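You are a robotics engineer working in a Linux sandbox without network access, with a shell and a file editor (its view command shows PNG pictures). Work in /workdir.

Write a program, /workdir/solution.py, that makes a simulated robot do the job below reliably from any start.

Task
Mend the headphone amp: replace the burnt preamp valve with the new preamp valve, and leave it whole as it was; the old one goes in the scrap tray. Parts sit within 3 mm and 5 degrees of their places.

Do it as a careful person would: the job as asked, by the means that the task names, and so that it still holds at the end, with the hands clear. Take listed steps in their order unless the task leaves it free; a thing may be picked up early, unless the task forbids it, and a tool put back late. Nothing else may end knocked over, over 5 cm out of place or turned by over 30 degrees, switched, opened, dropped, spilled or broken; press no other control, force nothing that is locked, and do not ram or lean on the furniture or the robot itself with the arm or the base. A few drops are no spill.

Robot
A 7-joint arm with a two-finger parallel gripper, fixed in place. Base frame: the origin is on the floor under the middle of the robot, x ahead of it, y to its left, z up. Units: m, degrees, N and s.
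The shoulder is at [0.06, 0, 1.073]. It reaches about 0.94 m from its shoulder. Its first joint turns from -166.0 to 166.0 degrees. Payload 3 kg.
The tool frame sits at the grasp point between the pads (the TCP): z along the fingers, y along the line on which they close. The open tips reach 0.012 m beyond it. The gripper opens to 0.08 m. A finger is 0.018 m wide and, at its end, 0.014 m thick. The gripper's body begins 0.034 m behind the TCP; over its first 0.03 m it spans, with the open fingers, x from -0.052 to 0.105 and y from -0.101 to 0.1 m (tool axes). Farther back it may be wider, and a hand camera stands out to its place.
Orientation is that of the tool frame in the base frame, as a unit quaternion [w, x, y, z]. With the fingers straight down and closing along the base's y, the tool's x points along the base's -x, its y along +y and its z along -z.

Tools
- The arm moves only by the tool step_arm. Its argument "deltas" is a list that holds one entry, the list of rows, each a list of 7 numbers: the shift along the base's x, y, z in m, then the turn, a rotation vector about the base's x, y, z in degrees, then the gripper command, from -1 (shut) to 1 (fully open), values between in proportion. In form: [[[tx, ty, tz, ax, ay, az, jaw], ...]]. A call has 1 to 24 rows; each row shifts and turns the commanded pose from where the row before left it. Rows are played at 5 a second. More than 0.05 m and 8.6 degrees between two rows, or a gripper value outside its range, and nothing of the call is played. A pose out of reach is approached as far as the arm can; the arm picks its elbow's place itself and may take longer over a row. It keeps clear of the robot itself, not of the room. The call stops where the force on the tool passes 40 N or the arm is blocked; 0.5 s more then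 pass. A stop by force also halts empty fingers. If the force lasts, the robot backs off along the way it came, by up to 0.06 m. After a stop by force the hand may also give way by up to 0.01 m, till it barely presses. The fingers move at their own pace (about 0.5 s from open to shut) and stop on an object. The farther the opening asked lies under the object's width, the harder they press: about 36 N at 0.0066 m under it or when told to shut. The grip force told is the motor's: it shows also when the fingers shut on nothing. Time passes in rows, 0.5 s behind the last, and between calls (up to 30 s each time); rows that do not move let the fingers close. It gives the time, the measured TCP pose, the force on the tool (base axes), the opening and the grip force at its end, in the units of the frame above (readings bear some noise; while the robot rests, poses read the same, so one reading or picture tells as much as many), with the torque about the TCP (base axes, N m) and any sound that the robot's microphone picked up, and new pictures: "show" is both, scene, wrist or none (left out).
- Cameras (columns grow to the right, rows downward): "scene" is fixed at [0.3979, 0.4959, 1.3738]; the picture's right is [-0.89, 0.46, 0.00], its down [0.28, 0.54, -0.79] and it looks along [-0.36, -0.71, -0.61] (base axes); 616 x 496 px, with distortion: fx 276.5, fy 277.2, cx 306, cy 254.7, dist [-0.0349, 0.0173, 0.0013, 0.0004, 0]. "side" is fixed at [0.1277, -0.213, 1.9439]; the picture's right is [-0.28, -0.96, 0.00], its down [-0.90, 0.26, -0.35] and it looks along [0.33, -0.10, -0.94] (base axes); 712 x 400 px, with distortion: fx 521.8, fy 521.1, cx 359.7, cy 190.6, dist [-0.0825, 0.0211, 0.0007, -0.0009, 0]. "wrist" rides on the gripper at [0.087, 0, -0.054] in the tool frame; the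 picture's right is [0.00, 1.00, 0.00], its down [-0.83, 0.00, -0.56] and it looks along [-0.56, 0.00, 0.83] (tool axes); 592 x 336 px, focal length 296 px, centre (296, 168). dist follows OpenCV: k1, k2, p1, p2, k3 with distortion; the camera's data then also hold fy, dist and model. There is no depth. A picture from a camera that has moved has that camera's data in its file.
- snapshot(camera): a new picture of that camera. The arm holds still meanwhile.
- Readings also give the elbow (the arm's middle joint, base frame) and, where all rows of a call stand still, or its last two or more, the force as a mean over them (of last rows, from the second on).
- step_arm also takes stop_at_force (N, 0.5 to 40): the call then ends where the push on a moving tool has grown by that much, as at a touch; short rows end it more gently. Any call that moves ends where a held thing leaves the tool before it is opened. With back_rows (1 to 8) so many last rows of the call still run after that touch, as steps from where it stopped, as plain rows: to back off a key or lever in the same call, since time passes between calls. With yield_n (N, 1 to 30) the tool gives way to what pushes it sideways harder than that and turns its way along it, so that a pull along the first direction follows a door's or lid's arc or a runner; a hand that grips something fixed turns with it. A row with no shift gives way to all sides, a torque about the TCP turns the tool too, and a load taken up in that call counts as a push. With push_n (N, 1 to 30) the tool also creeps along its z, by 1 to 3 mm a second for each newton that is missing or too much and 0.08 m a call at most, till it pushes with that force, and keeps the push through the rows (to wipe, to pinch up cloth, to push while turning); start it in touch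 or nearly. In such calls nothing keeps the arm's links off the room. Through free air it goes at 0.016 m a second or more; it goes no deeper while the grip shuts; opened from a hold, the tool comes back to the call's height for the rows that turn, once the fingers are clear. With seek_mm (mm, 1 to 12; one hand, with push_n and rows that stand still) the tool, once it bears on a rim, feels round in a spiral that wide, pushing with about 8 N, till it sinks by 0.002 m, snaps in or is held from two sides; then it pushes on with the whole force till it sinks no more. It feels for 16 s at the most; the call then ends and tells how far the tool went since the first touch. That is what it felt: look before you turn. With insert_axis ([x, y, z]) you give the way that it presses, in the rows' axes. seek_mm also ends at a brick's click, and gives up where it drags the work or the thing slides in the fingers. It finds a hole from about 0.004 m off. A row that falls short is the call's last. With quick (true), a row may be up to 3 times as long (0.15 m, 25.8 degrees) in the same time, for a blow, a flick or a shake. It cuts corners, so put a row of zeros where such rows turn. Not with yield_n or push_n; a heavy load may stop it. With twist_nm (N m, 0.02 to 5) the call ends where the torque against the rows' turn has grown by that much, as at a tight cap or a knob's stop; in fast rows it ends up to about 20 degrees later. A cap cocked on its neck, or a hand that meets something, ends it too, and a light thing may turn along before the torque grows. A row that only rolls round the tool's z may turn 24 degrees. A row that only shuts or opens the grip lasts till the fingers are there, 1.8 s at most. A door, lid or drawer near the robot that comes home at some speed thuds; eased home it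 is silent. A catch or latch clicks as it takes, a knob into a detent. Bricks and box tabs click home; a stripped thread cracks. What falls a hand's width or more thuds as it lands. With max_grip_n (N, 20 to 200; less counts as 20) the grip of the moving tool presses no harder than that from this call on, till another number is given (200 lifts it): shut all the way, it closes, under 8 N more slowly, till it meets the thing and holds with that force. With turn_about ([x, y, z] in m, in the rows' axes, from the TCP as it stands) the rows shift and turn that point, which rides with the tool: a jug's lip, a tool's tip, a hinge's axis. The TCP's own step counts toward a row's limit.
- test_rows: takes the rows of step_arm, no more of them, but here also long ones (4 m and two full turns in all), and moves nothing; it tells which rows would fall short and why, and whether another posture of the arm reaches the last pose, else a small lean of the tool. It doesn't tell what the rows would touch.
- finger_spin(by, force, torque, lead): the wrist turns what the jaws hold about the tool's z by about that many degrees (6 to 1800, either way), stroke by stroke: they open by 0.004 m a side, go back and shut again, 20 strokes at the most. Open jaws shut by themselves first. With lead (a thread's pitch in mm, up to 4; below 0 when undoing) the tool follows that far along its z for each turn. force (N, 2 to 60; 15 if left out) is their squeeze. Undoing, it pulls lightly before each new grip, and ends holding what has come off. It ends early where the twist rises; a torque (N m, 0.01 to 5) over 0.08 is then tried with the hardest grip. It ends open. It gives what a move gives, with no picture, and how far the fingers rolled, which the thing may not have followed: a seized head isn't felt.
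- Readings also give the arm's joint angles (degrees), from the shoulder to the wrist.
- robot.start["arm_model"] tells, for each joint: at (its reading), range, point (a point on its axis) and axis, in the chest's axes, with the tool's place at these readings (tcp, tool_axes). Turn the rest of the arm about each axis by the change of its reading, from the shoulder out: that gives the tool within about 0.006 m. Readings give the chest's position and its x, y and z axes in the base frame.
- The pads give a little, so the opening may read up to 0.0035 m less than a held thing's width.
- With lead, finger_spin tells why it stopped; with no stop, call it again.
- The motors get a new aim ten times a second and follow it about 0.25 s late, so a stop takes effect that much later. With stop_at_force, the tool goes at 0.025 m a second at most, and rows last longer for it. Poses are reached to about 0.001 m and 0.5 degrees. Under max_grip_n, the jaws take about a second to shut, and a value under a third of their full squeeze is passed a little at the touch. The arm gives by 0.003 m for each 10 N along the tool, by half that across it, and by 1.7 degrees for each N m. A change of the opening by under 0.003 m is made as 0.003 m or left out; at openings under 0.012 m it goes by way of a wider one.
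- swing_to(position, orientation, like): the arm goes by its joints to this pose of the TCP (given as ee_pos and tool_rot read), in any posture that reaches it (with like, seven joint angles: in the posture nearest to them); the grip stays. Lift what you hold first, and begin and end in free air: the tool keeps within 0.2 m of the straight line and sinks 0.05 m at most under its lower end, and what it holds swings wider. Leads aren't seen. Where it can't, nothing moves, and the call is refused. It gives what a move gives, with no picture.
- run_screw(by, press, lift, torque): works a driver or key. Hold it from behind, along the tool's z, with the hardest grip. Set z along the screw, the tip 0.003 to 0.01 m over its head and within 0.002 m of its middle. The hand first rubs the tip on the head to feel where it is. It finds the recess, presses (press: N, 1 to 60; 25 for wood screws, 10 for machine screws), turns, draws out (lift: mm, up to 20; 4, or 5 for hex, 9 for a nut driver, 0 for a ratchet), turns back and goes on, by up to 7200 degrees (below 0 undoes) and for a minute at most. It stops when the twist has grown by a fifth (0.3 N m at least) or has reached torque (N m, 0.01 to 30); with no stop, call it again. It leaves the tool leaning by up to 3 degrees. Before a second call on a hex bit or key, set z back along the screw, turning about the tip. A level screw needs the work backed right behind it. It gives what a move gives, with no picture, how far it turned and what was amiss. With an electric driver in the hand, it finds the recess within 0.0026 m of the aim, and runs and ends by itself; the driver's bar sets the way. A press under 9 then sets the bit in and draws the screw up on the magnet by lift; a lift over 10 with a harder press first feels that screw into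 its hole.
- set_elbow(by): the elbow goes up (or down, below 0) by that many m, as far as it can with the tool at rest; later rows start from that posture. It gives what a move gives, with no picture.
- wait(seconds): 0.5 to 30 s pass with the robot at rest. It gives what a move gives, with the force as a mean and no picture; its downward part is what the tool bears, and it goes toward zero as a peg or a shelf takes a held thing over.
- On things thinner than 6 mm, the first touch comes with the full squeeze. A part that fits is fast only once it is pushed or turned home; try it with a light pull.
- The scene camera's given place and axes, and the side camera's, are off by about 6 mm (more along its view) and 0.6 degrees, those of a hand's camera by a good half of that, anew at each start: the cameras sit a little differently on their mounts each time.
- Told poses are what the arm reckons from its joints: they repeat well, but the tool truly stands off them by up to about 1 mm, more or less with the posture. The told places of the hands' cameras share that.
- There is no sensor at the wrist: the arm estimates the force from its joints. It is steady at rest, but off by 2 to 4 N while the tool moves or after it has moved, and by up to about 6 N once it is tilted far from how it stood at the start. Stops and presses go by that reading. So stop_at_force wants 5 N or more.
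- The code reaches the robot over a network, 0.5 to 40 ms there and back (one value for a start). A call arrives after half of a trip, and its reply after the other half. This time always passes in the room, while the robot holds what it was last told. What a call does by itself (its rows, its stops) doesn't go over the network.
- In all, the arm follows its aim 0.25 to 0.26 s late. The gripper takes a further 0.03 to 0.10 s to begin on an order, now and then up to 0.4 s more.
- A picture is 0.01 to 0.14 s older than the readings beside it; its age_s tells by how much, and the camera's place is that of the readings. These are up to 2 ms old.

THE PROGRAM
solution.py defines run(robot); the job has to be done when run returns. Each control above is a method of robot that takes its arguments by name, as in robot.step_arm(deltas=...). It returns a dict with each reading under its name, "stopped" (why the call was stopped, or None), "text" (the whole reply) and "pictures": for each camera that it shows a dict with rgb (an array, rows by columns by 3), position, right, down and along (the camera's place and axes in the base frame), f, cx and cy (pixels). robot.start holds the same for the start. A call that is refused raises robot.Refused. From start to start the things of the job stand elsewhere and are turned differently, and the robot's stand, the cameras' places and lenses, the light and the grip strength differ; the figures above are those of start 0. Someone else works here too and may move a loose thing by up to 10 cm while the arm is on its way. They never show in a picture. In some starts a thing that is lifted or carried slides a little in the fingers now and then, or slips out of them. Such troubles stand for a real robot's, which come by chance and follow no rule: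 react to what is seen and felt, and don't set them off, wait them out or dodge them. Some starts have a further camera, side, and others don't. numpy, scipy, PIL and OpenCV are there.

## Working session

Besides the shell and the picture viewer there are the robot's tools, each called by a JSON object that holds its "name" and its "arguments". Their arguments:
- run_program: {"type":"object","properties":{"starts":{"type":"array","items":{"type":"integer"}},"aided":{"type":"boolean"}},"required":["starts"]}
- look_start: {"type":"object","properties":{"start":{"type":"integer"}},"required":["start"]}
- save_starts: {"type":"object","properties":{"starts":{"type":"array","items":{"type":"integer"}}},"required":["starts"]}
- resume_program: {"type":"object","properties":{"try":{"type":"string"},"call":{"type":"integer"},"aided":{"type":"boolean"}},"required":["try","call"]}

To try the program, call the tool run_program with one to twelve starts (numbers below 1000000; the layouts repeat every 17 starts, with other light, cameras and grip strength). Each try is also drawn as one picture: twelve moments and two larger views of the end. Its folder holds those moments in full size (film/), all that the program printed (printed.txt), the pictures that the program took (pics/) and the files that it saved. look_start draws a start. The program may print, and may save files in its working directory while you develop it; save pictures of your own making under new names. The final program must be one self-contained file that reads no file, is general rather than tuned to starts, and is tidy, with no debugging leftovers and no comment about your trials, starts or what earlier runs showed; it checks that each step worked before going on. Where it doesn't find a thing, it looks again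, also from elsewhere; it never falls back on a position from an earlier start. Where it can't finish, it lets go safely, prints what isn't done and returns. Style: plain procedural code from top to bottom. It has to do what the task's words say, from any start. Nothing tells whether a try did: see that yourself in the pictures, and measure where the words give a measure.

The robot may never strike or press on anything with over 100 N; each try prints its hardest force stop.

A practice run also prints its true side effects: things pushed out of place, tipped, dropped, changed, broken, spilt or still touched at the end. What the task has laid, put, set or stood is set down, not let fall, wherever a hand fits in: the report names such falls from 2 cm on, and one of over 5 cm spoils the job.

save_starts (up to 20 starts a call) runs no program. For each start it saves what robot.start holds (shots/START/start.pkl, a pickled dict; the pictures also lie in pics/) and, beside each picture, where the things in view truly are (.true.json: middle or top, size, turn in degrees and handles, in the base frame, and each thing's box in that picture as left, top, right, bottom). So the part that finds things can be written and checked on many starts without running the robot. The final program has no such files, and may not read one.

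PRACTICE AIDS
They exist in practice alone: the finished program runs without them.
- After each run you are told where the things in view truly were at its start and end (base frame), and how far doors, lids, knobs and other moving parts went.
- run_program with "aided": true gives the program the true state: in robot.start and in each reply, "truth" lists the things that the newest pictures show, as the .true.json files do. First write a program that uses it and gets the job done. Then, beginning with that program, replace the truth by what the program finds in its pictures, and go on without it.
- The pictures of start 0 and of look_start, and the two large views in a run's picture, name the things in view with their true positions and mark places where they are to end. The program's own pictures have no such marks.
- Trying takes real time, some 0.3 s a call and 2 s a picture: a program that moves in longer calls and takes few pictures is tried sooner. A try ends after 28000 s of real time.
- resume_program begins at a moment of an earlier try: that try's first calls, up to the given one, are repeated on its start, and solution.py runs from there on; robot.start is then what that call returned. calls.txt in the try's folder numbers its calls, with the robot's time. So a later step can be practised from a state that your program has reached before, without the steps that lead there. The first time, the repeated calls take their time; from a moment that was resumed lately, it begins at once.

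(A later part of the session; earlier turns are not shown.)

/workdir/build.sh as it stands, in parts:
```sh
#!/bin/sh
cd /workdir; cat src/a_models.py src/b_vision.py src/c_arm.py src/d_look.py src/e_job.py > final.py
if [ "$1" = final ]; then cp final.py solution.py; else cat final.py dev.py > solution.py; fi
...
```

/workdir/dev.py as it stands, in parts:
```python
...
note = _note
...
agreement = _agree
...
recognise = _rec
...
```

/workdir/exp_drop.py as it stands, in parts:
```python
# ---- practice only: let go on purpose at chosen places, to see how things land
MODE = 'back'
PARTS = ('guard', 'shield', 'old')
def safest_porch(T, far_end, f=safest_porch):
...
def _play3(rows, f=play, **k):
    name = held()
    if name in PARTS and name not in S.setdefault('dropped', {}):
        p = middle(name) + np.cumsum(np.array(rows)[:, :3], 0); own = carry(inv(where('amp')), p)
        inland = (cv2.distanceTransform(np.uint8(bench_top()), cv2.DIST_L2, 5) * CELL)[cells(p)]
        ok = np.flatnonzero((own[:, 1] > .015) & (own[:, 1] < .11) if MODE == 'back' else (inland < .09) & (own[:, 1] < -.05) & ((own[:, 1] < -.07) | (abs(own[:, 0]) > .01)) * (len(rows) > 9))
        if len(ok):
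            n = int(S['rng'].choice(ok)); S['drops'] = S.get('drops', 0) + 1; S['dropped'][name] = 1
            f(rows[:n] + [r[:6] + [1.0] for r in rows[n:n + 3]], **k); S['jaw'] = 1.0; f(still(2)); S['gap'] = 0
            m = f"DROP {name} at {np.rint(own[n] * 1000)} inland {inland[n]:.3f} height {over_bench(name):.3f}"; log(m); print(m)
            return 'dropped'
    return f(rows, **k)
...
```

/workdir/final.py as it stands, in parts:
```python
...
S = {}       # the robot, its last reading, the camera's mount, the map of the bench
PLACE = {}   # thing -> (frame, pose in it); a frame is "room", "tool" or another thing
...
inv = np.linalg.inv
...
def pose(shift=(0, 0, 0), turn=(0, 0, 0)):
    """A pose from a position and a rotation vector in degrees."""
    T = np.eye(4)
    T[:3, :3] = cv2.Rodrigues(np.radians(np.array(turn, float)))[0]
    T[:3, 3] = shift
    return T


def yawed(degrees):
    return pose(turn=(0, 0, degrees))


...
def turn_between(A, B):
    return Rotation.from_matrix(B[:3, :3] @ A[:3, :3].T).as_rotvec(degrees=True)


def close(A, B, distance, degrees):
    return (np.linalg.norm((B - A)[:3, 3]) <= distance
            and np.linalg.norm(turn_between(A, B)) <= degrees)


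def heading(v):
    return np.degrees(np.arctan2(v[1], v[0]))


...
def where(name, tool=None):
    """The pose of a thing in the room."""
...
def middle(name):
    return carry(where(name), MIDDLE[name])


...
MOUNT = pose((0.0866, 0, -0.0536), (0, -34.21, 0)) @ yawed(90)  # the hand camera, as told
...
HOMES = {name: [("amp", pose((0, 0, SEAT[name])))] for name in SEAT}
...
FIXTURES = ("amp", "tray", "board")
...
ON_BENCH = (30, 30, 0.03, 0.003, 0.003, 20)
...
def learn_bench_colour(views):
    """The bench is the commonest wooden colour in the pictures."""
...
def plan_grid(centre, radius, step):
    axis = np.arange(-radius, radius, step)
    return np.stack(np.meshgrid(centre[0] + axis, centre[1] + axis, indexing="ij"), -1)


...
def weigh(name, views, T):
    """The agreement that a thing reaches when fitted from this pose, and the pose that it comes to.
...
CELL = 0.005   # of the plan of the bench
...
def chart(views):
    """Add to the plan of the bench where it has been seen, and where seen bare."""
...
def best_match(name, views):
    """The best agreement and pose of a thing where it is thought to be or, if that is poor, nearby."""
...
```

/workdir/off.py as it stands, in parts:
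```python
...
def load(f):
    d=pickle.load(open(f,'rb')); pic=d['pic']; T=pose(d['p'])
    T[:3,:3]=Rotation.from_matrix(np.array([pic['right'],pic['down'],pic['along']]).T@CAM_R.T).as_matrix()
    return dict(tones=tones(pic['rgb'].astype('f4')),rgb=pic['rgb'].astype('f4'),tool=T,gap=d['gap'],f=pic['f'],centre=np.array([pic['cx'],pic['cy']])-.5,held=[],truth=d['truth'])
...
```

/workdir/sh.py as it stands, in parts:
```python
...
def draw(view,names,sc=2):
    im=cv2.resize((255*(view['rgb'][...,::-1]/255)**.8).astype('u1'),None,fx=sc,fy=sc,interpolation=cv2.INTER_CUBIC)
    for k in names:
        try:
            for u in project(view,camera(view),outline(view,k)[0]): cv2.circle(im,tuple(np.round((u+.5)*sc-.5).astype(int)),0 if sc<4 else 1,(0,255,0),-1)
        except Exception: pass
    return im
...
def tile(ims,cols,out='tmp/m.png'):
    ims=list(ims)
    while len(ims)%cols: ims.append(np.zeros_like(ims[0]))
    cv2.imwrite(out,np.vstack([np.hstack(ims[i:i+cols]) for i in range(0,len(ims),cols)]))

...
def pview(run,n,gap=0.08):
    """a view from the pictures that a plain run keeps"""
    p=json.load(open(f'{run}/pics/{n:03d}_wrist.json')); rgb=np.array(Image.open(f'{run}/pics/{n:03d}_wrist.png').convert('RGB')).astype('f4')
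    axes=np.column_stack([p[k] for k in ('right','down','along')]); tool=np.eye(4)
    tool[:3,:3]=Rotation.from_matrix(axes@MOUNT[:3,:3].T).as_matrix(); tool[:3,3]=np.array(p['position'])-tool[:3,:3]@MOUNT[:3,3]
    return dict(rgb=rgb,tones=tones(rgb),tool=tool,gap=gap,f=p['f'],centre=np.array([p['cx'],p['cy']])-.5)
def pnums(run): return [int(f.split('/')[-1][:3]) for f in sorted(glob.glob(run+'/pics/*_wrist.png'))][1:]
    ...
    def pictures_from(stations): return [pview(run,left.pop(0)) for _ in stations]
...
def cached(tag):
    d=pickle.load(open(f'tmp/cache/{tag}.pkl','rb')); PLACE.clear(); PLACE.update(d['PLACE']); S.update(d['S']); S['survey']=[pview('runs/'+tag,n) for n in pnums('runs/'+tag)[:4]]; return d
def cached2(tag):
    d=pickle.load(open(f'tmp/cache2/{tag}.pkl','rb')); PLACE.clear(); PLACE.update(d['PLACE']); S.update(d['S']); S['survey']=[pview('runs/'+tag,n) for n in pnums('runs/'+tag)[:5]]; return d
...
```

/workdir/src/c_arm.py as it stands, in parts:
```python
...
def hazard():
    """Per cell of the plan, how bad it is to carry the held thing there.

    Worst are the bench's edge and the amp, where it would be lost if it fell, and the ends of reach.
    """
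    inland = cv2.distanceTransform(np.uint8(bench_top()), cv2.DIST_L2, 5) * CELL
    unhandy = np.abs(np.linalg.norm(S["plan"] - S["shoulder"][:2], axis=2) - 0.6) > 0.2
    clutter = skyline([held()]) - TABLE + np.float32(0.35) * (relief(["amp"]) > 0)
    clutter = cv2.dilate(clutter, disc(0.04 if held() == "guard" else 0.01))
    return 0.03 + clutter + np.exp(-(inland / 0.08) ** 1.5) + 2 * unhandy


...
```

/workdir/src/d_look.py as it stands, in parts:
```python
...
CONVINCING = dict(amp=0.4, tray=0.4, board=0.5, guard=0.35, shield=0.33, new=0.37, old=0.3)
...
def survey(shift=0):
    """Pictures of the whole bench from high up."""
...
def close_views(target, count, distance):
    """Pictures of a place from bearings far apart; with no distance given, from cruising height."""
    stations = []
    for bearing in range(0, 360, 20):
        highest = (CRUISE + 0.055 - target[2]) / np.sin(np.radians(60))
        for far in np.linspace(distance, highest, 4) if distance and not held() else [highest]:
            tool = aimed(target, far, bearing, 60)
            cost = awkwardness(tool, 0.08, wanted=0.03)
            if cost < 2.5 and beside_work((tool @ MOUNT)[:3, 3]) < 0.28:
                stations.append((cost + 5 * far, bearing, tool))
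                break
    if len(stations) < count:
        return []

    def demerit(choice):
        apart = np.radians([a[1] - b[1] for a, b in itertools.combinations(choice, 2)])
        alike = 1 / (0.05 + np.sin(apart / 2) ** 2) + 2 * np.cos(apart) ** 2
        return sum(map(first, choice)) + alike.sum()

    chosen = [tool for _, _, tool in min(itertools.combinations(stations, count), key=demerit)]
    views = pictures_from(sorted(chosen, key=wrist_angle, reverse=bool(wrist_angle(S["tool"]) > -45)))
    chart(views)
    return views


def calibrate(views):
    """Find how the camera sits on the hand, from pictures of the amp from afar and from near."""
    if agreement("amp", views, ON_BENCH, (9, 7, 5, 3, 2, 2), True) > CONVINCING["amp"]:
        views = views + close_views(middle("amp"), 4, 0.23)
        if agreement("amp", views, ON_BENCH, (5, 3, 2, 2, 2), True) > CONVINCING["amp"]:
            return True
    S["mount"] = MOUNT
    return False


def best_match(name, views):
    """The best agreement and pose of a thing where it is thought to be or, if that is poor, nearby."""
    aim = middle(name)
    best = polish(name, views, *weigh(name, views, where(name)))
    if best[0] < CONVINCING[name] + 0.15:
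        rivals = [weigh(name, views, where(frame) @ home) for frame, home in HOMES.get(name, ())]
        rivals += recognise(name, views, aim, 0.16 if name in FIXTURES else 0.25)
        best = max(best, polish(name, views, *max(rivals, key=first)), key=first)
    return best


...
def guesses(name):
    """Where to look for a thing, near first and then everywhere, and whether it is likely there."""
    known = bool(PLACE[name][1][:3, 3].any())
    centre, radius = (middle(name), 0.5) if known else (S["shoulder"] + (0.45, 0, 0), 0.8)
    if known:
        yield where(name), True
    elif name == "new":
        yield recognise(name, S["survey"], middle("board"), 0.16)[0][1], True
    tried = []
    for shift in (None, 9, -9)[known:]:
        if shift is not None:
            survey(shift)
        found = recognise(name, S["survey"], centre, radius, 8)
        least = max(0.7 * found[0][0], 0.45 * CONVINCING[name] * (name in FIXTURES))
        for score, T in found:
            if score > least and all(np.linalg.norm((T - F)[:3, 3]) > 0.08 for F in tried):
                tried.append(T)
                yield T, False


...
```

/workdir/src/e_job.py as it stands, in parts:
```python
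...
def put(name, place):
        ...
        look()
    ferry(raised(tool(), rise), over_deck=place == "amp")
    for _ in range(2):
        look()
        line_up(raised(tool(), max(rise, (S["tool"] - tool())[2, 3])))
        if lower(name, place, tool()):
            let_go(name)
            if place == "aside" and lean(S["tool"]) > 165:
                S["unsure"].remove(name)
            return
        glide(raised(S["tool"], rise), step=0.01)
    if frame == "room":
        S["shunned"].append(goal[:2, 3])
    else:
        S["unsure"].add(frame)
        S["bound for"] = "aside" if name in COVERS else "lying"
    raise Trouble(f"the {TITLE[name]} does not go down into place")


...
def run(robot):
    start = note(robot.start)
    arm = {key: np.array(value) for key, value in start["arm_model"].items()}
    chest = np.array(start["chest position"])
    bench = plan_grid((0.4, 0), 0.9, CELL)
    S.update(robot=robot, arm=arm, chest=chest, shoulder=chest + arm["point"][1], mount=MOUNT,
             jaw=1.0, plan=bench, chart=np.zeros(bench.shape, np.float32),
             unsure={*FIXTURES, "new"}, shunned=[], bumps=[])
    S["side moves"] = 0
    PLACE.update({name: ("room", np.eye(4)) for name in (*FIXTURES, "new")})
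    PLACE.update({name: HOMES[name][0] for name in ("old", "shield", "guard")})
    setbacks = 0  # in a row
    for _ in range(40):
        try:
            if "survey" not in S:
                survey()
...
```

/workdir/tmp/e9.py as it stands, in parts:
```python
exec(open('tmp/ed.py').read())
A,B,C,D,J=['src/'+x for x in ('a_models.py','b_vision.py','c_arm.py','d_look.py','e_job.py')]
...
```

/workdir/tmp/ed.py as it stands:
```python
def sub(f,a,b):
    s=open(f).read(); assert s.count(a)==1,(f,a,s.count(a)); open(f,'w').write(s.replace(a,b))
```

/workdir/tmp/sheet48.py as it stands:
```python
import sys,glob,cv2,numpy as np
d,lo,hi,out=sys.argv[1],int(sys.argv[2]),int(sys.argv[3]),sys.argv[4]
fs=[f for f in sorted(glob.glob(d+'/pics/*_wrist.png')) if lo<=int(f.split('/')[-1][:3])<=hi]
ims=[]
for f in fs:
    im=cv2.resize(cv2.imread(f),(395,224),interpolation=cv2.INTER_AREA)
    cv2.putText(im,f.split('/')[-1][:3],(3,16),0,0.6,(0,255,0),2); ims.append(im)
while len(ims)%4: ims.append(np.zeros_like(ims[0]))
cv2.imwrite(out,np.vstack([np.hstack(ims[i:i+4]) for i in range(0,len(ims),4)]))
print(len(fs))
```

```bash
cd /workdir; cut -c1-220 runs/032_start19/log.txt | head -40; python tmp/sheet48.py runs/032_start19 1 200 tmp/m.png
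```

```text
[  19.4 c15] locate amp
[  19.4 c15]   recognise amp [0, 1, 2, 3, 4] [(np.float64(0.37), 683, 38, 805), (np.float64(0.15), 692, 50, 805), (np.float64(0.13), 691, 31, 805), (np.float64(0.12), 675, 54, 805)]
[  49.7 c26]   agree amp [5, 6, 7] 0.19 col 0.44 moved [ 6.3 -4.1 -0. ] [-0.  -0.  -2.9] 
[  49.7 c26]   recognise amp [5, 6, 7] [(np.float64(0.31), 689, 32, 805), (np.float64(0.15), 704, 33, 805), (np.float64(0.12), 721, 29, 805), (np.float64(0.12), 693, 36, 805)]
[  49.7 c26]   agree amp [5, 6, 7] 0.34 col 0.45 moved [ 5.9 -1.4 -0. ] [ 0.  -0.  -0.2] 
[  79.2 c41]   recognise amp [8, 9, 10, 11, 12] [(np.float64(0.39), 683, 39, 805), (np.float64(0.14), 690, 46, 805), (np.float64(0.14), 690, 46, 805), (np.float64(0.14), 688, 30, 805)]
[ 112.3 c56]   recognise amp [13, 14, 15, 16, 17] [(np.float64(0.4), 683, 39, 805), (np.float64(0.17), 689, 48, 805), (np.float64(0.17), 689, 48, 805), (np.float64(0.15), 673, 48, 805)]
[ 112.3 c56] TROUBLE the amp is not to be found | tcp [ 490.4  431.5 1163.2] F [-0.5, -0.1, 0.8] gap 0.0799 gf 0.2 J [ 44  24   2  69  -1 106   1]
[ 112.3 c56] Traceback (most recent call last):
  File "solution.py", line 1775, in _run
    try: f(robot)
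         ~^^^^^^^
  File "solution.py", line 1612, in run
    locate(name)
    ~~~~~~^^^^^^
  File "solution.py", line 1808, in _loc
    f(name)
    ~^^^^^^
  File "solution.py", line 1674, in _locate
    log('locate', name); f(name); log('  found', name, PLACE[name][0], middle(name) * 1000, f'lean {lean(where(name)):.1f} yaw {heading(where(name)[:3,0]):.1f}')
                         ~^^^^^^
  File "solution.py", line 1109, in locate
    raise Trouble(f"the {TITLE[name]} is not to be found")
          ~~~~~~~^^^^^^^^^^^^^^^^^^^^^^^^^^^^^^^^^^^^^^^^^
  File "solution.py", line 1815, in __init__
    if S['nt'] > 2 + S.get('drops', 0) or 'not to be found' in m: raise RuntimeError('too many: ' + m)
                                                                  ^^^^^^^^^^^^^^^^^^^^^^^^^^^^^^^^^^^^
RuntimeError: too many: the amp is not to be found

[ 112.3 c56] end cpu 47
18
```

View /workdir/tmp/m.png

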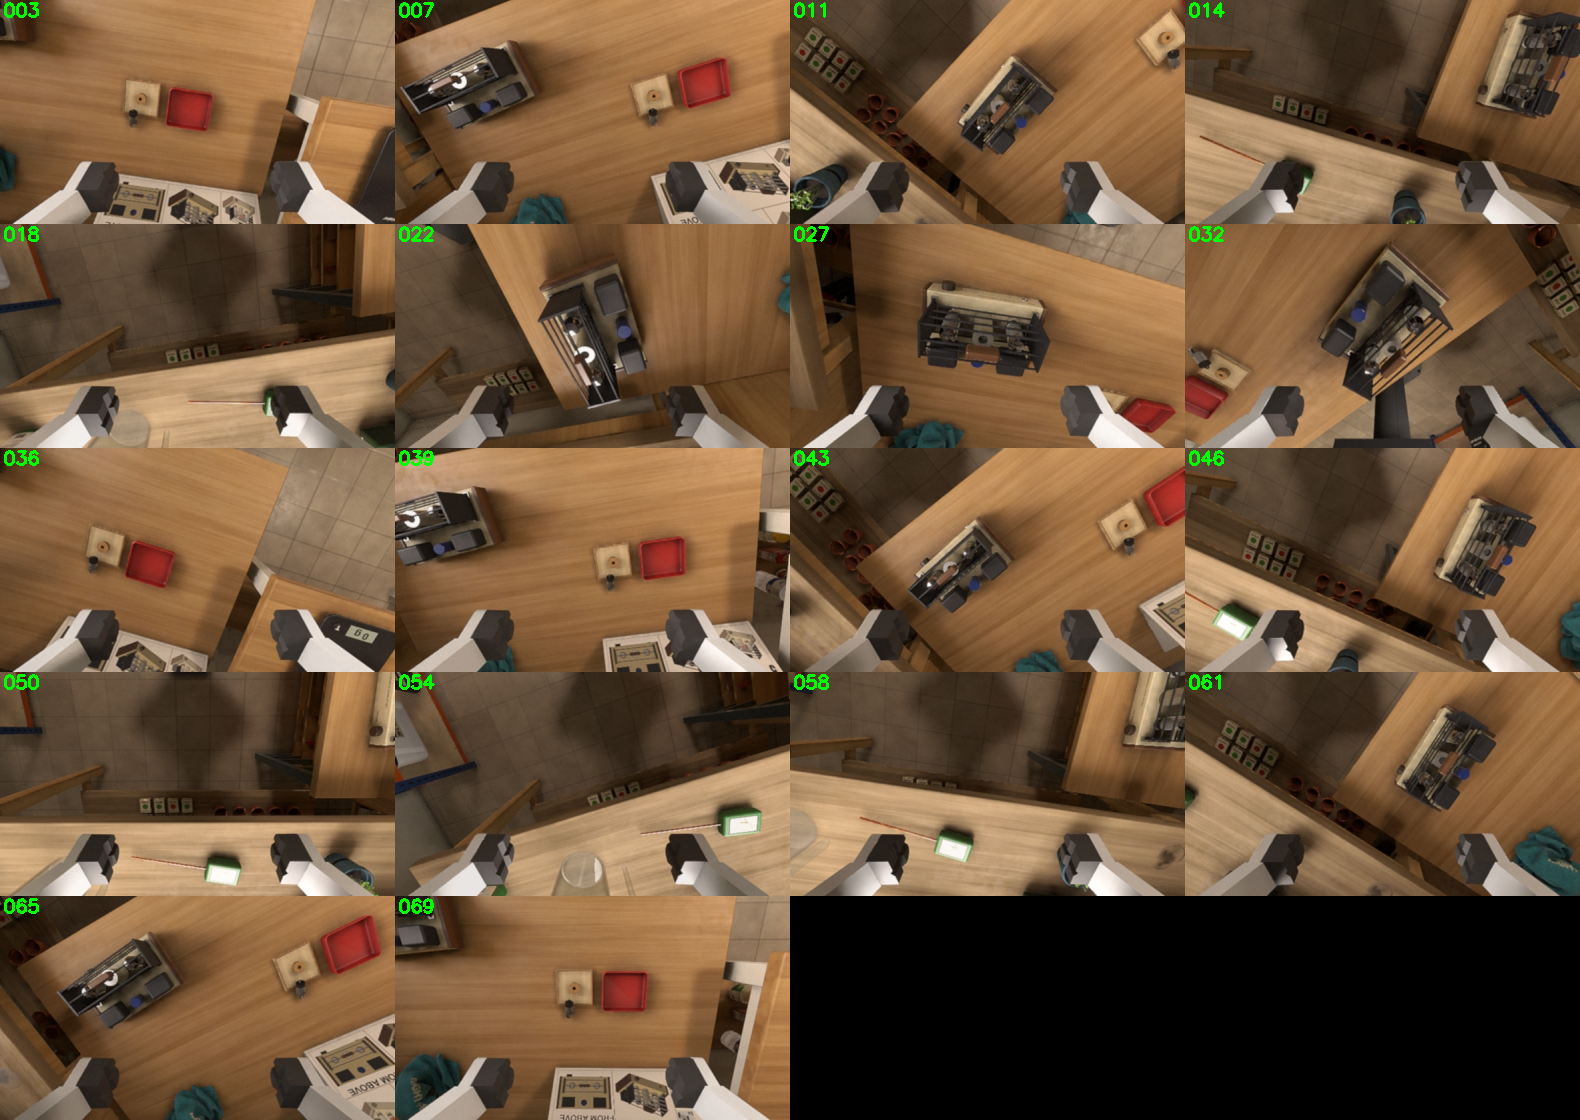

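```bash
cd /workdir; export OMP_NUM_THREADS=1; cat > tmp/cal1.py <<'EOF'
exec(open('sh.py').read())
def begin(run):
    st=pickle.load(open('shots/0/start.pkl','rb')); note(st); S.pop('bench colour',None); S.pop('survey',None)
    S['arm']={k: np.array(v) for k,v in st["arm_model"].items()}; S['chest']=np.array(st['chest position']); S['shoulder']=S['chest']+S['arm']['point'][1]
    S['plan']=plan_grid((0.4,0),0.9,CELL); S['chart']=np.zeros(S['plan'].shape,'f4'); S['shunned']=[]; S['bumps']=[]; S['unsure']={*FIXTURES,'new'}; S['side moves']=0; S['mount']=MOUNT
    PLACE.clear(); PLACE.update({name: ("room", np.eye(4)) for name in (*FIXTURES, "new")}); PLACE.update({name: HOMES[name][0] for name in ("old", "shield", "guard")})
    nums=pnums(run); S['survey']=[pview(run,n) for n in nums[:5]]; learn_bench_colour(S['survey']); chart(S['survey']); return nums
def moff(): D=inv(MOUNT)@S['mount']; return f"{D[:3,3]*1000} {turn_between(np.eye(4),D)}"
if __name__=='__main__':
    run='runs/032_start19'; nums=begin(run); views=[pview(run,n) for n in nums[5:8]]
    T0=recognise('amp',S['survey'],np.array([.68,.04,0]),.16)[0][1]; PLACE['amp']=('room',T0)
    s,T1=best_match('amp',views); print(s,T1[:3,3],heading(T1[:3,0]))
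    for label,T in (('survey',T0),('close',T1)):
      for vs,vl in ((views,'close'),(views+S['survey'],'all')):
        for reaches in ((9,7,5,3,2,2),(12,12,9,9,7,5,3,2,2)):
            PLACE['amp']=('room',T); S['mount']=MOUNT
            sc=agreement('amp',vs,ON_BENCH,reaches,True); print(label,vl,reaches,f'{sc:.2f}',where('amp')[:2,3]*1000,f"{heading(where('amp')[:3,0]):.1f}",moff())
    for k in range(4):
        PLACE['amp']=('room',T1) if k==0 else PLACE['amp']; S['mount']=MOUNT if k==0 else S['mount']
        sc=agreement('amp',views,ON_BENCH,(9,7,5,3,2,2),True); print('again',k,f'{sc:.2f}',where('amp')[:2,3]*1000,moff())
    tile([draw(v,['amp'])[:600,250:950] for v in views],2)
EOF
python tmp/cal1.py
```

```text
0.2936211360676466 [0.68 0.02 0.74] -39.79014554263646
survey close (9, 7, 5, 3, 2, 2) 0.61 [679.79  22.5 ] -39.4 [0.83 4.72 1.52] [-0.51  0.   -0.02]
survey close (12, 12, 9, 9, 7, 5, 3, 2, 2) 0.61 [679.79  22.5 ] -39.4 [0.9  4.71 1.51] [-0.51 -0.01 -0.03]
survey all (9, 7, 5, 3, 2, 2) 0.43 [678.16  20.93] -39.9 [-2.67  0.15  1.4 ] [-0.98  0.13  0.42]
survey all (12, 12, 9, 9, 7, 5, 3, 2, 2) 0.57 [679.62  22.54] -39.7 [1.5  4.15 1.31] [-0.62 -0.11  0.24]
close close (9, 7, 5, 3, 2, 2) 0.33 [681.85  15.01] -39.9 [-5.63 -0.63 -1.27] [-0.6   0.05  0.23]
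close close (12, 12, 9, 9, 7, 5, 3, 2, 2) 0.61 [679.8  22.5] -39.4 [0.89 4.66 1.62] [-0.51 -0.01 -0.03]
close all (9, 7, 5, 3, 2, 2) 0.38 [677.42  19.14] -40.1 [-5.48 -3.95  1.32] [-1.4   0.24  0.59]
close all (12, 12, 9, 9, 7, 5, 3, 2, 2) 0.57 [679.62  22.55] -39.7 [1.49 4.05 1.42] [-0.63 -0.11  0.24]
again 0 0.33 [681.85  15.01] [-5.63 -0.63 -1.27] [-0.6   0.05  0.23]
again 1 0.33 [683.24  12.41] [-7.5  -2.08 -2.36] [-0.63 -0.02  0.26]
again 2 0.33 [683.31  12.31] [-7.53 -2.18 -2.37] [-0.64 -0.03  0.26]
again 3 0.34 [683.53  11.96] [-7.79 -2.34 -2.35] [-0.64 -0.03  0.27]
```

```bash
cd /workdir; export OMP_NUM_THREADS=1; cat > tmp/cal2.py <<'EOF'
__name__='x'; exec(open('tmp/cal1.py').read())
import time
rng=np.random.default_rng(int(sys.argv[1]))
SCH={'old':(9,7,5,3,2,2),'wide':(12,12,9,9,7,5,3,2,2),'wider':(18,18,14,14,11,9,7,5,3,2,2)}
tot={k:0 for k in SCH}; n=0
for tag in TAGS2[int(sys.argv[1])::2]:
    cached2(tag); run='runs/'+tag; true=S['mount']; Ttrue=where('amp'); nums=pnums(run); base=[pview(run,k) for k in nums[5:8]]
    line=f"{tag[-2:]} {moff()} ref {agreement('amp',base,ON_BENCH,(2,2)):.2f} |"
    for k in range(4):
        D=pose(rng.normal(size=3)*(.0035,.0035,.005),rng.normal(size=3)*.4)
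        views=[dict(v,tool=v['tool']@true@inv(D)@inv(MOUNT)) for v in base]
        S['mount']=MOUNT; T=weigh('amp',views,pose((*rng.normal(size=2)*.005,0))@Ttrue@yawed(rng.normal()*2))[1]
        if k%2: T=weigh('amp',[views[k//2]],T)[1]
        n+=1
        for key,r in SCH.items():
            S['mount']=MOUNT; PLACE['amp']=('room',T); sc=agreement('amp',views,ON_BENCH,r,True)
            ok=np.linalg.norm((where('amp')-Ttrue)[:2,3])<.0015; tot[key]+=ok; line+=f" {sc:.2f}{' ' if ok else '!'}"
        line+='|'
    print(line,flush=True)
print(tot,n)
EOF
(timeout 570 python tmp/cal2.py 0 > tmp/s0.txt 2>&1 &) ; timeout 570 python tmp/cal2.py 1 > tmp/s1.txt 2>&1; sleep 25; cat tmp/s0.txt tmp/s1.txt
```

```text
68 [-0.14  3.21  0.15] [0.09 0.16 0.15] ref 0.66 | 0.66  0.66  0.66 | 0.66  0.66  0.66 | 0.66  0.66  0.66 | 0.66  0.66  0.66 |
70 [-0.54  1.05 -6.58] [ 0.1  -0.31 -0.07] ref 0.51 | 0.51  0.51  0.51 | 0.51  0.51  0.51 | 0.51  0.51  0.51 | 0.51  0.51  0.51 |
72 [-1.1   0.38  3.51] [-0.43  0.32  0.08] ref 0.65 | 0.65  0.65  0.65 | 0.65  0.65  0.65 | 0.65  0.65  0.65 | 0.65  0.65  0.65 |
74 [-1.05  6.34  2.18] [ 0.36 -0.02 -0.08] ref 0.63 | 0.64  0.64  0.64 | 0.64  0.64  0.64 | 0.64  0.64  0.64 | 0.24! 0.64  0.64 |
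76 [-0.98 -2.   -5.38] [ 0.13 -0.75  0.35] ref 0.57 | 0.57  0.57  0.57 | 0.57  0.57  0.57 | 0.57  0.57  0.57 | 0.57  0.57  0.57 |
78 [0.81 2.   2.01] [-0.03 -0.16  0.09] ref 0.64 | 0.65  0.65  0.65 | 0.41! 0.65  0.65 | 0.65  0.65  0.65 | 0.65  0.65  0.65 |
80 [-3.88 -2.46 -7.45] [ 0.21  0.14 -0.22] ref 0.57 | 0.34! 0.57  0.57 | 0.57  0.57  0.57 | 0.33! 0.57  0.57 | 0.33! 0.57  0.57 |
82 [ 0.37  0.04 -1.67] [0.36 0.07 0.23] ref 0.67 | 0.67  0.67  0.67 | 0.67  0.67  0.67 | 0.67  0.67  0.67 | 0.67  0.67  0.67 |
84 [ 0.    1.32 -1.81] [-0.22 -0.44 -0.13] ref 0.60 | 0.61  0.61  0.61 | 0.37! 0.61  0.61 | 0.61  0.61  0.61 | 0.61  0.61  0.61 |
{'old': np.int64(30), 'wide': np.int64(36), 'wider': np.int64(36)} 36
69 [-1.7  -1.38 -5.11] [ 0.09  0.2  -0.14] ref 0.66 | 0.66  0.66  0.66 | 0.66  0.66  0.66 | 0.66  0.66  0.66 | 0.66  0.66  0.66 |
71 [ 1.37 -1.41 -4.92] [0.27 0.09 0.31] ref 0.60 | 0.60  0.60  0.60 | 0.60  0.60  0.60 | 0.60  0.60  0.60 | 0.60  0.60  0.60 |
73 [-3.98  2.74 -5.93] [ 0.28 -0.27  0.07] ref 0.49 | 0.49  0.50  0.49 | 0.49  0.49  0.49 | 0.50  0.50  0.50 | 0.50  0.50  0.50 |
75 [-1.51 -0.49 -0.97] [-0.08 -0.02 -0.24] ref 0.68 | 0.68  0.68  0.68 | 0.68  0.68  0.68 | 0.68  0.68  0.68 | 0.68  0.68  0.68 |
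77 [ 2.49  0.1  -0.92] [-0.15 -0.14  0.31] ref 0.63 | 0.63  0.63  0.63 | 0.63  0.63  0.63 | 0.63  0.63  0.63 | 0.63  0.63  0.63 |
79 [ 1.62  0.1  -4.88] [ 0.07  0.31 -0.18] ref 0.63 | 0.64  0.64  0.63 | 0.41! 0.64  0.64 | 0.64  0.64  0.64 | 0.63  0.63  0.63 |
81 [1.63 2.71 6.52] [ 0.39 -0.24 -0.32] ref 0.64 | 0.64  0.65  0.64 | 0.64  0.64  0.64 | 0.64  0.64  0.64 | 0.46! 0.65  0.65 |
83 [-0.07 -2.36 -0.14] [-0.24  0.32 -0.33] ref 0.61 | 0.61  0.61  0.61 | 0.61  0.61  0.61 | 0.60  0.60  0.60 | 0.61  0.61  0.61 |
{'old': np.int64(30), 'wide': np.int64(32), 'wider': np.int64(32)} 32
```

```bash
cd /workdir; export OMP_NUM_THREADS=1; python - <<'EOF'
exec(open('tmp/ed.py').read())
sub('src/d_look.py','''    if agreement("amp", views, ON_BENCH, (9, 7, 5, 3, 2, 2), True) > CONVINCING["amp"]:''',
'''    if agreement("amp", views, ON_BENCH, (18, 18, 14, 14, 11, 9, 7, 5, 3, 2, 2), True) > CONVINCING["amp"]:''')
s=open('src/d_look.py').read()
a=s.index('def calibrate('); b=s.index('def best_match(')
s=s[:a]+'''def calibrate(views):
    """Find how the camera sits on the hand, from pictures of the amp from afar and from near."""
    reaches = (18, 18, 14, 14, 11, 9, 7, 5, 3, 2, 2)
    if agreement("amp", views, ON_BENCH, reaches, True) > CONVINCING["amp"]:
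        views = views + close_views(middle("amp"), 4, 0.23)
        if agreement("amp", views, ON_BENCH, reaches[-5:], True) > CONVINCING["amp"]:
            return True
    S["mount"] = MOUNT
    return False


'''+s[b:]
open('src/d_look.py','w').write(s)
sub('src/d_look.py','''    """Pictures of a place from bearings far apart; with no distance given, from cruising height."""
''','''    """Pictures of a place from bearings far apart; with no distance given, from cruising height.

    Stations from which the present search has already looked are passed over, if others will do.
    """
''')
sub('src/d_look.py','''                stations.append((cost + 5 * far, bearing, tool))
''','''                used = any(close(tool, T, 0.1, 25) for T in S["stations"])
                stations.append((cost + 5 * far + used, bearing, tool))
''')
sub('src/d_look.py','''    tried = []
    for shift in (None, 9, -9)[known:]:
        if shift is not None:
            survey(shift)
        found = recognise(name, S["survey"], centre, radius, 8)
''','''    for shift in (None, 9, -9)[known:]:
        if shift is not None:
            survey(shift)
        found, tried = recognise(name, S["survey"], centre, radius, 8), []
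''')
EOF
grep -n "def examine" -A 26 src/d_look.py
```

```text
94:def examine(name, trusted):
95-    """Look where a thing is thought to be, and round about; tells whether it was found.
96-
97-    The hand only goes low for a look at a place where the thing has been seen.
98-    """
99-    uncalibrated = S["mount"] is MOUNT
100-    for _ in range(4):
101-        aim = middle(name)
102-        views = close_views(aim, 2 if name in FIXTURES and not uncalibrated else 3,
103-                            0.24 if trusted and name not in FIXTURES else None)
104-        if not views:
105-            return False
106-        score, T = best_match(name, views)
107-        PLACE[name] = ("room", T)
108-        centred = np.linalg.norm(middle(name) - aim) < 0.05
109-        if centred and uncalibrated:
110-            return calibrate(views)
111-        if score < CONVINCING[name] * (1 if centred else 0.4):
112-            return False
113-        if centred and (trusted or name in FIXTURES):
114-            return True
115-        trusted = score > CONVINCING[name]
116-    return False
117-
118-
119-def guesses(name):
120-    """Where to look for a thing, near first and then everywhere, and whether it is likely there."""
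```

```bash
cd /workdir; export OMP_NUM_THREADS=1; python - <<'EOF'
exec(open('tmp/ed.py').read())
sub('src/d_look.py','close(tool, T, 0.1, 25)','close(tool, T, 0.08, 25)')
sub('src/d_look.py','''    views = pictures_from(sorted(chosen,''','''    S["stations"] += chosen
    views = pictures_from(sorted(chosen,''')
sub('src/d_look.py','''    S["unsure"].remove(name)
    if name == "guard"''','''    S["unsure"].remove(name)
    S["stations"].clear()
    if name == "guard"''')
sub('src/e_job.py','shunned=[], bumps=[])','shunned=[], bumps=[], stations=[])')
sub('src/c_arm.py','np.float32(0.35)','np.float32(1.0)')
sub('exp_drop.py',"MODE = 'back'","MODE = 'edge'")
sub('exp_drop.py',"PARTS = ('guard', 'shield', 'old')","PARTS = ('shield', 'old')")
sub('exp_drop.py',"(inland < .09) & (own[:, 1] < -.05) & ((own[:, 1] < -.07) | (abs(own[:, 0]) > .01)) * (len(rows) > 9))","(own[:, 1] < -.015) & (own[:, 0] > -.13) & (S.setdefault('leg' + name, S['rng'].random() < .5) or len(rows) > 9 and abs(own[:, 0]).max() > .03))")
EOF
sed -i "s/S\['shunned'\]=\[\];/S['shunned']=[]; S['stations']=[];/" sh.py tmp/cal1.py; sed -i "s/PLACE.update(d\['PLACE'\]); S.update(d\['S'\]);/PLACE.update(d['PLACE']); S.update(d['S']); S['stations']=[];/" sh.py
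./build.sh; cat exp_drop.py >> solution.py; python -m py_compile solution.py
```

```text
1632 final.py
```

{"name": "run_program", "arguments": {"starts": [19,36,12,29,16,33,9,11], "aided": true}}

```text
start 19: the program ran to its end; ended at 457 s after 254 calls; force stops 0; side effects: none; picture: runs/033_start19/film.png
truly, at the start (base frame, m): headphone amp middle [0.693, 0.039, 0.786], turned -40.0 degrees; valve shield middle [0.68, 0.024, 0.823], turned -40.0 degrees; valve guard middle [0.68, 0.024, 0.845], turned -40.0 degrees; power valve middle [0.639, 0.057, 0.829], turned -40.0 degrees; power valve middle [0.72, -0.01, 0.829], turned -40.0 degrees; new preamp valve middle [0.588, 0.445, 0.756], turned 125.0 degrees; scrap tray inside top [0.457, 0.512, 0.744], turned -45.0 degrees; valve board middle [0.539, 0.417, 0.749], turned -45.0 degrees; scrap tray middle [0.457, 0.512, 0.752], turned -45.0 degrees
truly, at the end (base frame, m): headphone amp middle [0.693, 0.039, 0.786], turned -40.0 degrees; valve shield middle [0.659, 0.29, 0.773], turned -117.0 degrees; valve guard middle [0.5, 0.205, 0.795], turned -15.0 degrees; power valve middle [0.639, 0.057, 0.829], turned -40.0 degrees; power valve middle [0.72, -0.01, 0.829], turned -40.0 degrees; new preamp valve middle [0.588, 0.445, 0.756], turned 125.0 degrees; burnt preamp valve middle [0.451, 0.517, 0.754], turned -139.0 degrees; scrap tray inside top [0.457, 0.512, 0.744], turned -45.0 degrees; scrap tray middle [0.457, 0.512, 0.752], turned -45.0 degrees; valve board middle [0.539, 0.417, 0.749], turned -45.0 degrees; amplifier leaflet middle [0.668, 0.755, 0.873], turned -46.0 degrees; kitchen scale tare button middle [0.141, 0.77, 0.899], slid to -0.0 (shut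 0.0, open 0.002)
truly, parts that move: heated propagator warmth selector turns from 0 (shut) to 150 (open) degrees: 0 at the start, 0 to 0 on the way, 0 at the end; kitchen scale tare button slides from 0 (shut) to 2 (open) mm: -0 at the start, -0 to -0 on the way, -0 at the end
DROP shield at [-94. -58. 110.] inland 0.088 height 0.077
Setback: the valve shield slipped out of the fingers.
  lies at [-116.  -82.   16.] lean 89
DROP old at [  0. -84.  95.] inland 0.070 height 0.067
Setback: the burnt valve slipped out of the fingers.
  lies at [ -0. -74.  28.] lean 0
CRASH RuntimeError: enough

start 36: the program ran to its end; ended at 530 s after 293 calls; force stops 0; side effects: headamp shield on the floor; picture: runs/033_start36/film.png
truly, at the start (base frame, m): headphone amp middle [0.693, 0.039, 0.786], turned -40.0 degrees; valve shield middle [0.68, 0.023, 0.823], turned -40.0 degrees; valve guard middle [0.68, 0.023, 0.845], turned -40.0 degrees; power valve middle [0.639, 0.057, 0.829], turned -40.0 degrees; power valve middle [0.72, -0.01, 0.829], turned -40.0 degrees; new preamp valve middle [0.588, 0.445, 0.756], turned 125.0 degrees; scrap tray inside top [0.457, 0.511, 0.744], turned -45.0 degrees
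truly, at the end (base frame, m): headphone amp middle [0.693, 0.039, 0.786], turned -40.0 degrees; valve shield middle [0.162, -0.883, 0.016], turned -129.0 degrees; valve guard middle [0.51, 0.205, 0.795], turned -15.0 degrees; power valve middle [0.639, 0.057, 0.829], turned -40.0 degrees; power valve middle [0.72, -0.01, 0.829], turned -40.0 degrees; new preamp valve middle [0.588, 0.445, 0.756], turned 125.0 degrees; burnt preamp valve middle [0.68, 0.023, 0.821], turned -40.0 degrees; scrap tray inside top [0.457, 0.511, 0.744], turned -45.0 degrees; valve board middle [0.539, 0.417, 0.749], turned -45.0 degrees; scrap tray middle [0.457, 0.511, 0.752], turned -45.0 degrees
truly, parts that move: heated propagator lamp switch turns from 0 (shut) to 48 (open) degrees: -0 at the start, -0 to -0 on the way, -0 at the end; heated propagator warmth selector turns from 0 (shut) to 150 (open) degrees: 0 at the start, 0 to 0 on the way, 0 at the end; kitchen scale tare button slides from 0 (shut) to 2 (open) mm: -0 at the start, -0 to -0 on the way, -0 at the end
DROP shield at [  0. -86. 155.] inland 0.067 height 0.121
Setback: the valve shield slipped out of the fingers.
CRASH RuntimeError: too many: the valve shield is not to be found

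start 12: the program ran to its end; ended at 474 s after 260 calls; force stops 0; side effects: none; picture: runs/033_start12/film.png
truly, at the start (base frame, m): headphone amp middle [0.738, -0.027, 0.786], turned -54.0 degrees; valve shield middle [0.721, -0.039, 0.823], turned -54.0 degrees; valve guard middle [0.721, -0.039, 0.845], turned -54.0 degrees; power valve middle [0.691, 0.003, 0.829], turned -54.0 degrees; power valve middle [0.752, -0.081, 0.829], turned -54.0 degrees; new preamp valve middle [0.579, 0.404, 0.758], turned 93.0 degrees; scrap tray inside top [0.502, 0.488, 0.744], turned -45.0 degrees
truly, at the end (base frame, m): headphone amp middle [0.738, -0.027, 0.786], turned -54.0 degrees; valve shield middle [0.651, -0.089, 0.773], turned -57.0 degrees; valve guard middle [0.571, 0.16, 0.795], turned -30.0 degrees; power valve middle [0.691, 0.003, 0.829], turned -54.0 degrees; power valve middle [0.752, -0.081, 0.829], turned -54.0 degrees; new preamp valve middle [0.579, 0.404, 0.758], turned 93.0 degrees; burnt preamp valve middle [0.499, 0.487, 0.754], turned 74.0 degrees; scrap tray inside top [0.502, 0.488, 0.744], turned -45.0 degrees; scrap tray middle [0.502, 0.488, 0.752], turned -45.0 degrees; valve board middle [0.595, 0.38, 0.749], turned -47.0 degrees; amplifier leaflet middle [0.706, 0.719, 0.873], turned -43.0 degrees; kitchen scale middle [0.198, 0.834, 0.889], turned -45.0 degrees
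truly, parts that move: kitchen scale tare button slides from 0 (shut) to 2 (open) mm: -0 at the start, -0 to -0 on the way, -0 at the end; heated propagator warmth selector turns from 0 (shut) to 150 (open) degrees: 0 at the start, 0 to 0 on the way, 0 at the end; heated propagator lamp switch turns from 0 (shut) to 48 (open) degrees: -0 at the start, -0 to -0 on the way, -0 at the end
Setback: the valve guard slipped out of the fingers.
Setback: the valve shield slipped out of the fingers.
DROP shield at [-14. -81. 155.] inland 0.060 height 0.093
Setback: the valve shield slipped out of the fingers.
  lies at [ -1. -86.  33.] lean 0
DROP old at [  0. -86. 114.] inland 0.053 height 0.086
Setback: the burnt valve slipped out of the fingers.
  lies at [-12. -26.  61.] lean 90
CRASH RuntimeError: enough

start 29: the program ran to its end; ended at 381 s after 213 calls; force stops 0; side effects: headamp shield on the floor; picture: runs/033_start29/film.png
truly, at the start (base frame, m): headphone amp middle [0.738, -0.027, 0.786], turned -54.0 degrees; valve shield middle [0.721, -0.039, 0.823], turned -54.0 degrees; valve guard middle [0.721, -0.039, 0.845], turned -54.0 degrees; power valve middle [0.691, 0.003, 0.829], turned -54.0 degrees; power valve middle [0.752, -0.081, 0.829], turned -54.0 degrees; new preamp valve middle [0.579, 0.404, 0.758], turned 93.0 degrees; scrap tray inside top [0.502, 0.488, 0.744], turned -45.0 degrees
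truly, at the end (base frame, m): headphone amp middle [0.738, -0.027, 0.786], turned -54.0 degrees; valve shield middle [0.475, -0.349, 0.016], turned -2.0 degrees; valve guard middle [0.571, 0.16, 0.795], turned -30.0 degrees; power valve middle [0.691, 0.003, 0.829], turned -54.0 degrees; power valve middle [0.752, -0.081, 0.829], turned -54.0 degrees; new preamp valve middle [0.579, 0.404, 0.758], turned 93.0 degrees; burnt preamp valve middle [0.721, -0.039, 0.821], turned -54.0 degrees; scrap tray inside top [0.502, 0.488, 0.744], turned -45.0 degrees; valve board middle [0.595, 0.38, 0.749], turned -47.0 degrees; scrap tray middle [0.502, 0.488, 0.752], turned -45.0 degrees
truly, parts that move: kitchen scale tare button slides from 0 (shut) to 2 (open) mm: -0 at the start, -0 to -0 on the way, -0 at the end; heated propagator warmth selector turns from 0 (shut) to 150 (open) degrees: 0 at the start, 0 to 0 on the way, 0 at the end; heated propagator lamp switch turns from 0 (shut) to 48 (open) degrees: -0 at the start, -0 to -0 on the way, -0 at the end
DROP shield at [  0. -30. 155.] inland 0.112 height 0.121
Setback: the valve shield slipped out of the fingers.
CRASH RuntimeError: too many: the valve shield is not to be found

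start 16: the program ran to its end; ended at 383 s after 208 calls; force stops 0; side effects: none; picture: runs/033_start16/film.png
truly, at the start (base frame, m): headphone amp middle [0.76, 0.048, 0.786], turned -21.0 degrees; valve shield middle [0.752, 0.029, 0.823], turned -21.0 degrees; valve guard middle [0.752, 0.029, 0.845], turned -21.0 degrees; power valve middle [0.704, 0.047, 0.829], turned -21.0 degrees; power valve middle [0.801, 0.01, 0.829], turned -21.0 degrees; new preamp valve middle [0.689, 0.396, 0.758], turned 12.0 degrees; scrap tray inside top [0.585, 0.492, 0.744], turned -51.0 degrees
truly, at the end (base frame, m): headphone amp middle [0.76, 0.048, 0.786], turned -21.0 degrees; valve shield middle [0.491, 0.345, 0.773], turned 24.0 degrees; valve guard middle [0.555, 0.215, 0.795], turned 0.0 degrees; power valve middle [0.704, 0.047, 0.829], turned -21.0 degrees; power valve middle [0.801, 0.01, 0.829], turned -21.0 degrees; new preamp valve middle [0.689, 0.396, 0.758], turned 12.0 degrees; burnt preamp valve middle [0.587, 0.493, 0.754], turned 114.0 degrees; scrap tray inside top [0.585, 0.492, 0.744], turned -51.0 degrees; scrap tray middle [0.585, 0.492, 0.752], turned -51.0 degrees; valve board middle [0.651, 0.382, 0.749], turned -45.0 degrees; amplifier leaflet middle [0.805, 0.727, 0.873], turned -44.0 degrees; kitchen scale tare button middle [0.247, 0.735, 0.899], slid to -0.0 (shut 0.0, open 0.002); kitchen scale middle [0.269, 0.834, 0.889], turned -45.0 degrees
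truly, parts that move: kitchen scale tare button slides from 0 (shut) to 2 (open) mm: -0 at the start, -0 to -0 on the way, -0 at the end
DROP shield at [ -0. -43. 155.] inland 0.124 height 0.121
Setback: the valve shield slipped out of the fingers.
  lies at [ -1. -30.  83.] lean 0
DROP old at [  0. -85.  95.] inland 0.095 height 0.067
Setback: the burnt valve slipped out of the fingers.
  lies at [  0. -73.  28.] lean 0
CRASH RuntimeError: enough

start 33: the program ran to its end; ended at 500 s after 283 calls; force stops 0; side effects: none; picture: runs/033_start33/film.png
truly, at the start (base frame, m): headphone amp middle [0.76, 0.048, 0.786], turned -21.0 degrees; valve shield middle [0.752, 0.029, 0.823], turned -21.0 degrees; valve guard middle [0.752, 0.029, 0.845], turned -21.0 degrees; power valve middle [0.704, 0.047, 0.829], turned -21.0 degrees; power valve middle [0.801, 0.01, 0.829], turned -21.0 degrees; new preamp valve middle [0.689, 0.396, 0.758], turned 12.0 degrees; scrap tray inside top [0.585, 0.492, 0.744], turned -51.0 degrees
truly, at the end (base frame, m): headphone amp middle [0.76, 0.048, 0.786], turned -21.0 degrees; valve shield middle [0.722, -0.051, 0.773], turned -21.0 degrees; valve guard middle [0.736, 0.249, 0.795], turned 0.0 degrees; power valve middle [0.704, 0.047, 0.829], turned -21.0 degrees; power valve middle [0.801, 0.01, 0.829], turned -21.0 degrees; new preamp valve middle [0.689, 0.396, 0.758], turned 12.0 degrees; burnt preamp valve middle [0.743, 0.003, 0.82], turned -21.0 degrees; scrap tray inside top [0.585, 0.492, 0.744], turned -51.0 degrees; cress seedling middle [0.933, -0.368, 0.913], turned 125.0 degrees
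truly, parts that move: kitchen scale tare button slides from 0 (shut) to 2 (open) mm: -0 at the start, -0 to -0 on the way, -0 at the end; heated propagator warmth selector turns from 0 (shut) to 150 (open) degrees: 0 at the start, 0 to 0 on the way, 0 at the end; heated propagator lamp switch turns from 0 (shut) to 48 (open) degrees: -0 at the start, -0 to -0 on the way, -0 at the end
DROP shield at [  0. -85. 173.] inland 0.000 height 0.127
Setback: the valve shield slipped out of the fingers.
  lies at [  1. -85.  33.] lean 0
DROP old at [ -0. -43. 114.] inland 0.043 height 0.086
Setback: the burnt valve slipped out of the fingers.
CRASH RuntimeError: too many: the burnt valve is not to be found

start 9: the program ran to its end; ended at 381 s after 210 calls; force stops 0; side effects: none; picture: runs/033_start9/film.png
truly, at the start (base frame, m): headphone amp middle [0.74, -0.006, 0.786], turned -11.0 degrees; valve shield middle [0.737, -0.026, 0.823], turned -11.0 degrees; valve guard middle [0.737, -0.026, 0.845], turned -11.0 degrees; power valve middle [0.686, -0.016, 0.829], turned -11.0 degrees; power valve middle [0.788, -0.035, 0.829], turned -11.0 degrees; new preamp valve middle [0.581, 0.34, 0.756], turned 132.0 degrees; scrap tray inside top [0.505, 0.424, 0.744], turned -35.0 degrees
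truly, at the end (base frame, m): headphone amp middle [0.74, -0.006, 0.786], turned -11.0 degrees; valve shield middle [0.515, 0.205, 0.773], turned 18.0 degrees; valve guard middle [0.71, 0.195, 0.795], turned 15.0 degrees; power valve middle [0.686, -0.016, 0.829], turned -11.0 degrees; power valve middle [0.788, -0.035, 0.829], turned -11.0 degrees; new preamp valve middle [0.581, 0.34, 0.756], turned 132.0 degrees; burnt preamp valve middle [0.506, 0.424, 0.754], turned 100.0 degrees; scrap tray inside top [0.505, 0.424, 0.744], turned -35.0 degrees; scrap tray middle [0.505, 0.424, 0.752], turned -35.0 degrees; valve board middle [0.606, 0.33, 0.749], turned -48.0 degrees; amplifier leaflet middle [0.712, 0.654, 0.873], turned -44.0 degrees; kitchen scale tare button middle [0.176, 0.664, 0.899], slid to -0.0 (shut 0.0, open 0.002)
truly, parts that move: kitchen scale tare button slides from 0 (shut) to 2 (open) mm: -0 at the start, -0 to -0 on the way, -0 at the end; heated propagator lamp switch turns from 0 (shut) to 48 (open) degrees: -0 at the start, -0 to -0 on the way, -0 at the end; heated propagator warmth selector turns from 0 (shut) to 150 (open) degrees: 0 at the start, 0 to 0 on the way, 0 at the end
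DROP shield at [  0. -28. 156.] inland 0.193 height 0.122
Setback: the valve shield slipped out of the fingers.
  lies at [ 0.  0. 83.] lean 0
DROP old at [ -0. -28.  95.] inland 0.193 height 0.067
Setback: the burnt valve slipped out of the fingers.
  lies at [  5. -74.  11.] lean 89
CRASH RuntimeError: enough

start 11: the program ran to its end; ended at 380 s after 205 calls; force stops 0; side effects: none; picture: runs/033_start11/film.png
truly, at the start (base frame, m): headphone amp middle [0.654, -0.457, 0.786], turned -38.0 degrees; valve shield middle [0.642, -0.473, 0.823], turned -38.0 degrees; valve guard middle [0.642, -0.473, 0.845], turned -38.0 degrees; power valve middle [0.601, -0.441, 0.829], turned -38.0 degrees; power valve middle [0.682, -0.505, 0.829], turned -38.0 degrees; new preamp valve middle [0.527, -0.243, 0.756], turned -101.0 degrees; scrap tray inside top [0.564, -0.11, 0.744], turned -91.0 degrees
truly, at the end (base frame, m): headphone amp middle [0.654, -0.457, 0.786], turned -38.0 degrees; valve shield middle [0.588, -0.54, 0.773], turned -38.0 degrees; valve guard middle [0.725, -0.144, 0.795], turned -15.0 degrees; power valve middle [0.601, -0.441, 0.829], turned -38.0 degrees; power valve middle [0.682, -0.505, 0.829], turned -38.0 degrees; new preamp valve middle [0.527, -0.243, 0.756], turned -101.0 degrees; burnt preamp valve middle [0.562, -0.108, 0.754], turned 60.0 degrees; scrap tray inside top [0.564, -0.11, 0.744], turned -91.0 degrees; scrap tray middle [0.564, -0.11, 0.752], turned -91.0 degrees; valve board middle [0.582, -0.246, 0.749], turned -100.0 degrees; amplifier leaflet middle [0.924, -0.1, 0.873], turned -84.0 degrees; kitchen scale tare button middle [0.544, 0.295, 0.899], slid to -0.0 (shut 0.0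, open 0.002)
truly, parts that move: kitchen scale tare button slides from 0 (shut) to 2 (open) mm: -0 at the start, -0 to -0 on the way, -0 at the end; toaster browning dial turns from 0 (shut) to 250 (open) degrees: 100 at the start, 100 to 100 on the way, 100 at the end; toaster cancel button slides from 0 (shut) to 2 (open) mm: -0 at the start, -0 to -0 on the way, -0 at the end; toaster lever slides from 0 (shut) to 76 (open) mm: -0 at the start, -0 to -0 on the way, -0 at the end
DROP shield at [  0. -86. 154.] inland 0.170 height 0.107
Setback: the valve shield slipped out of the fingers.
  lies at [ -1. -85.  33.] lean 0
DROP old at [-56. -75. 106.] inland 0.180 height 0.069
Setback: the burnt valve slipped out of the fingers.
  lies at [-68. -98.  11.] lean 89
CRASH RuntimeError: enough
```

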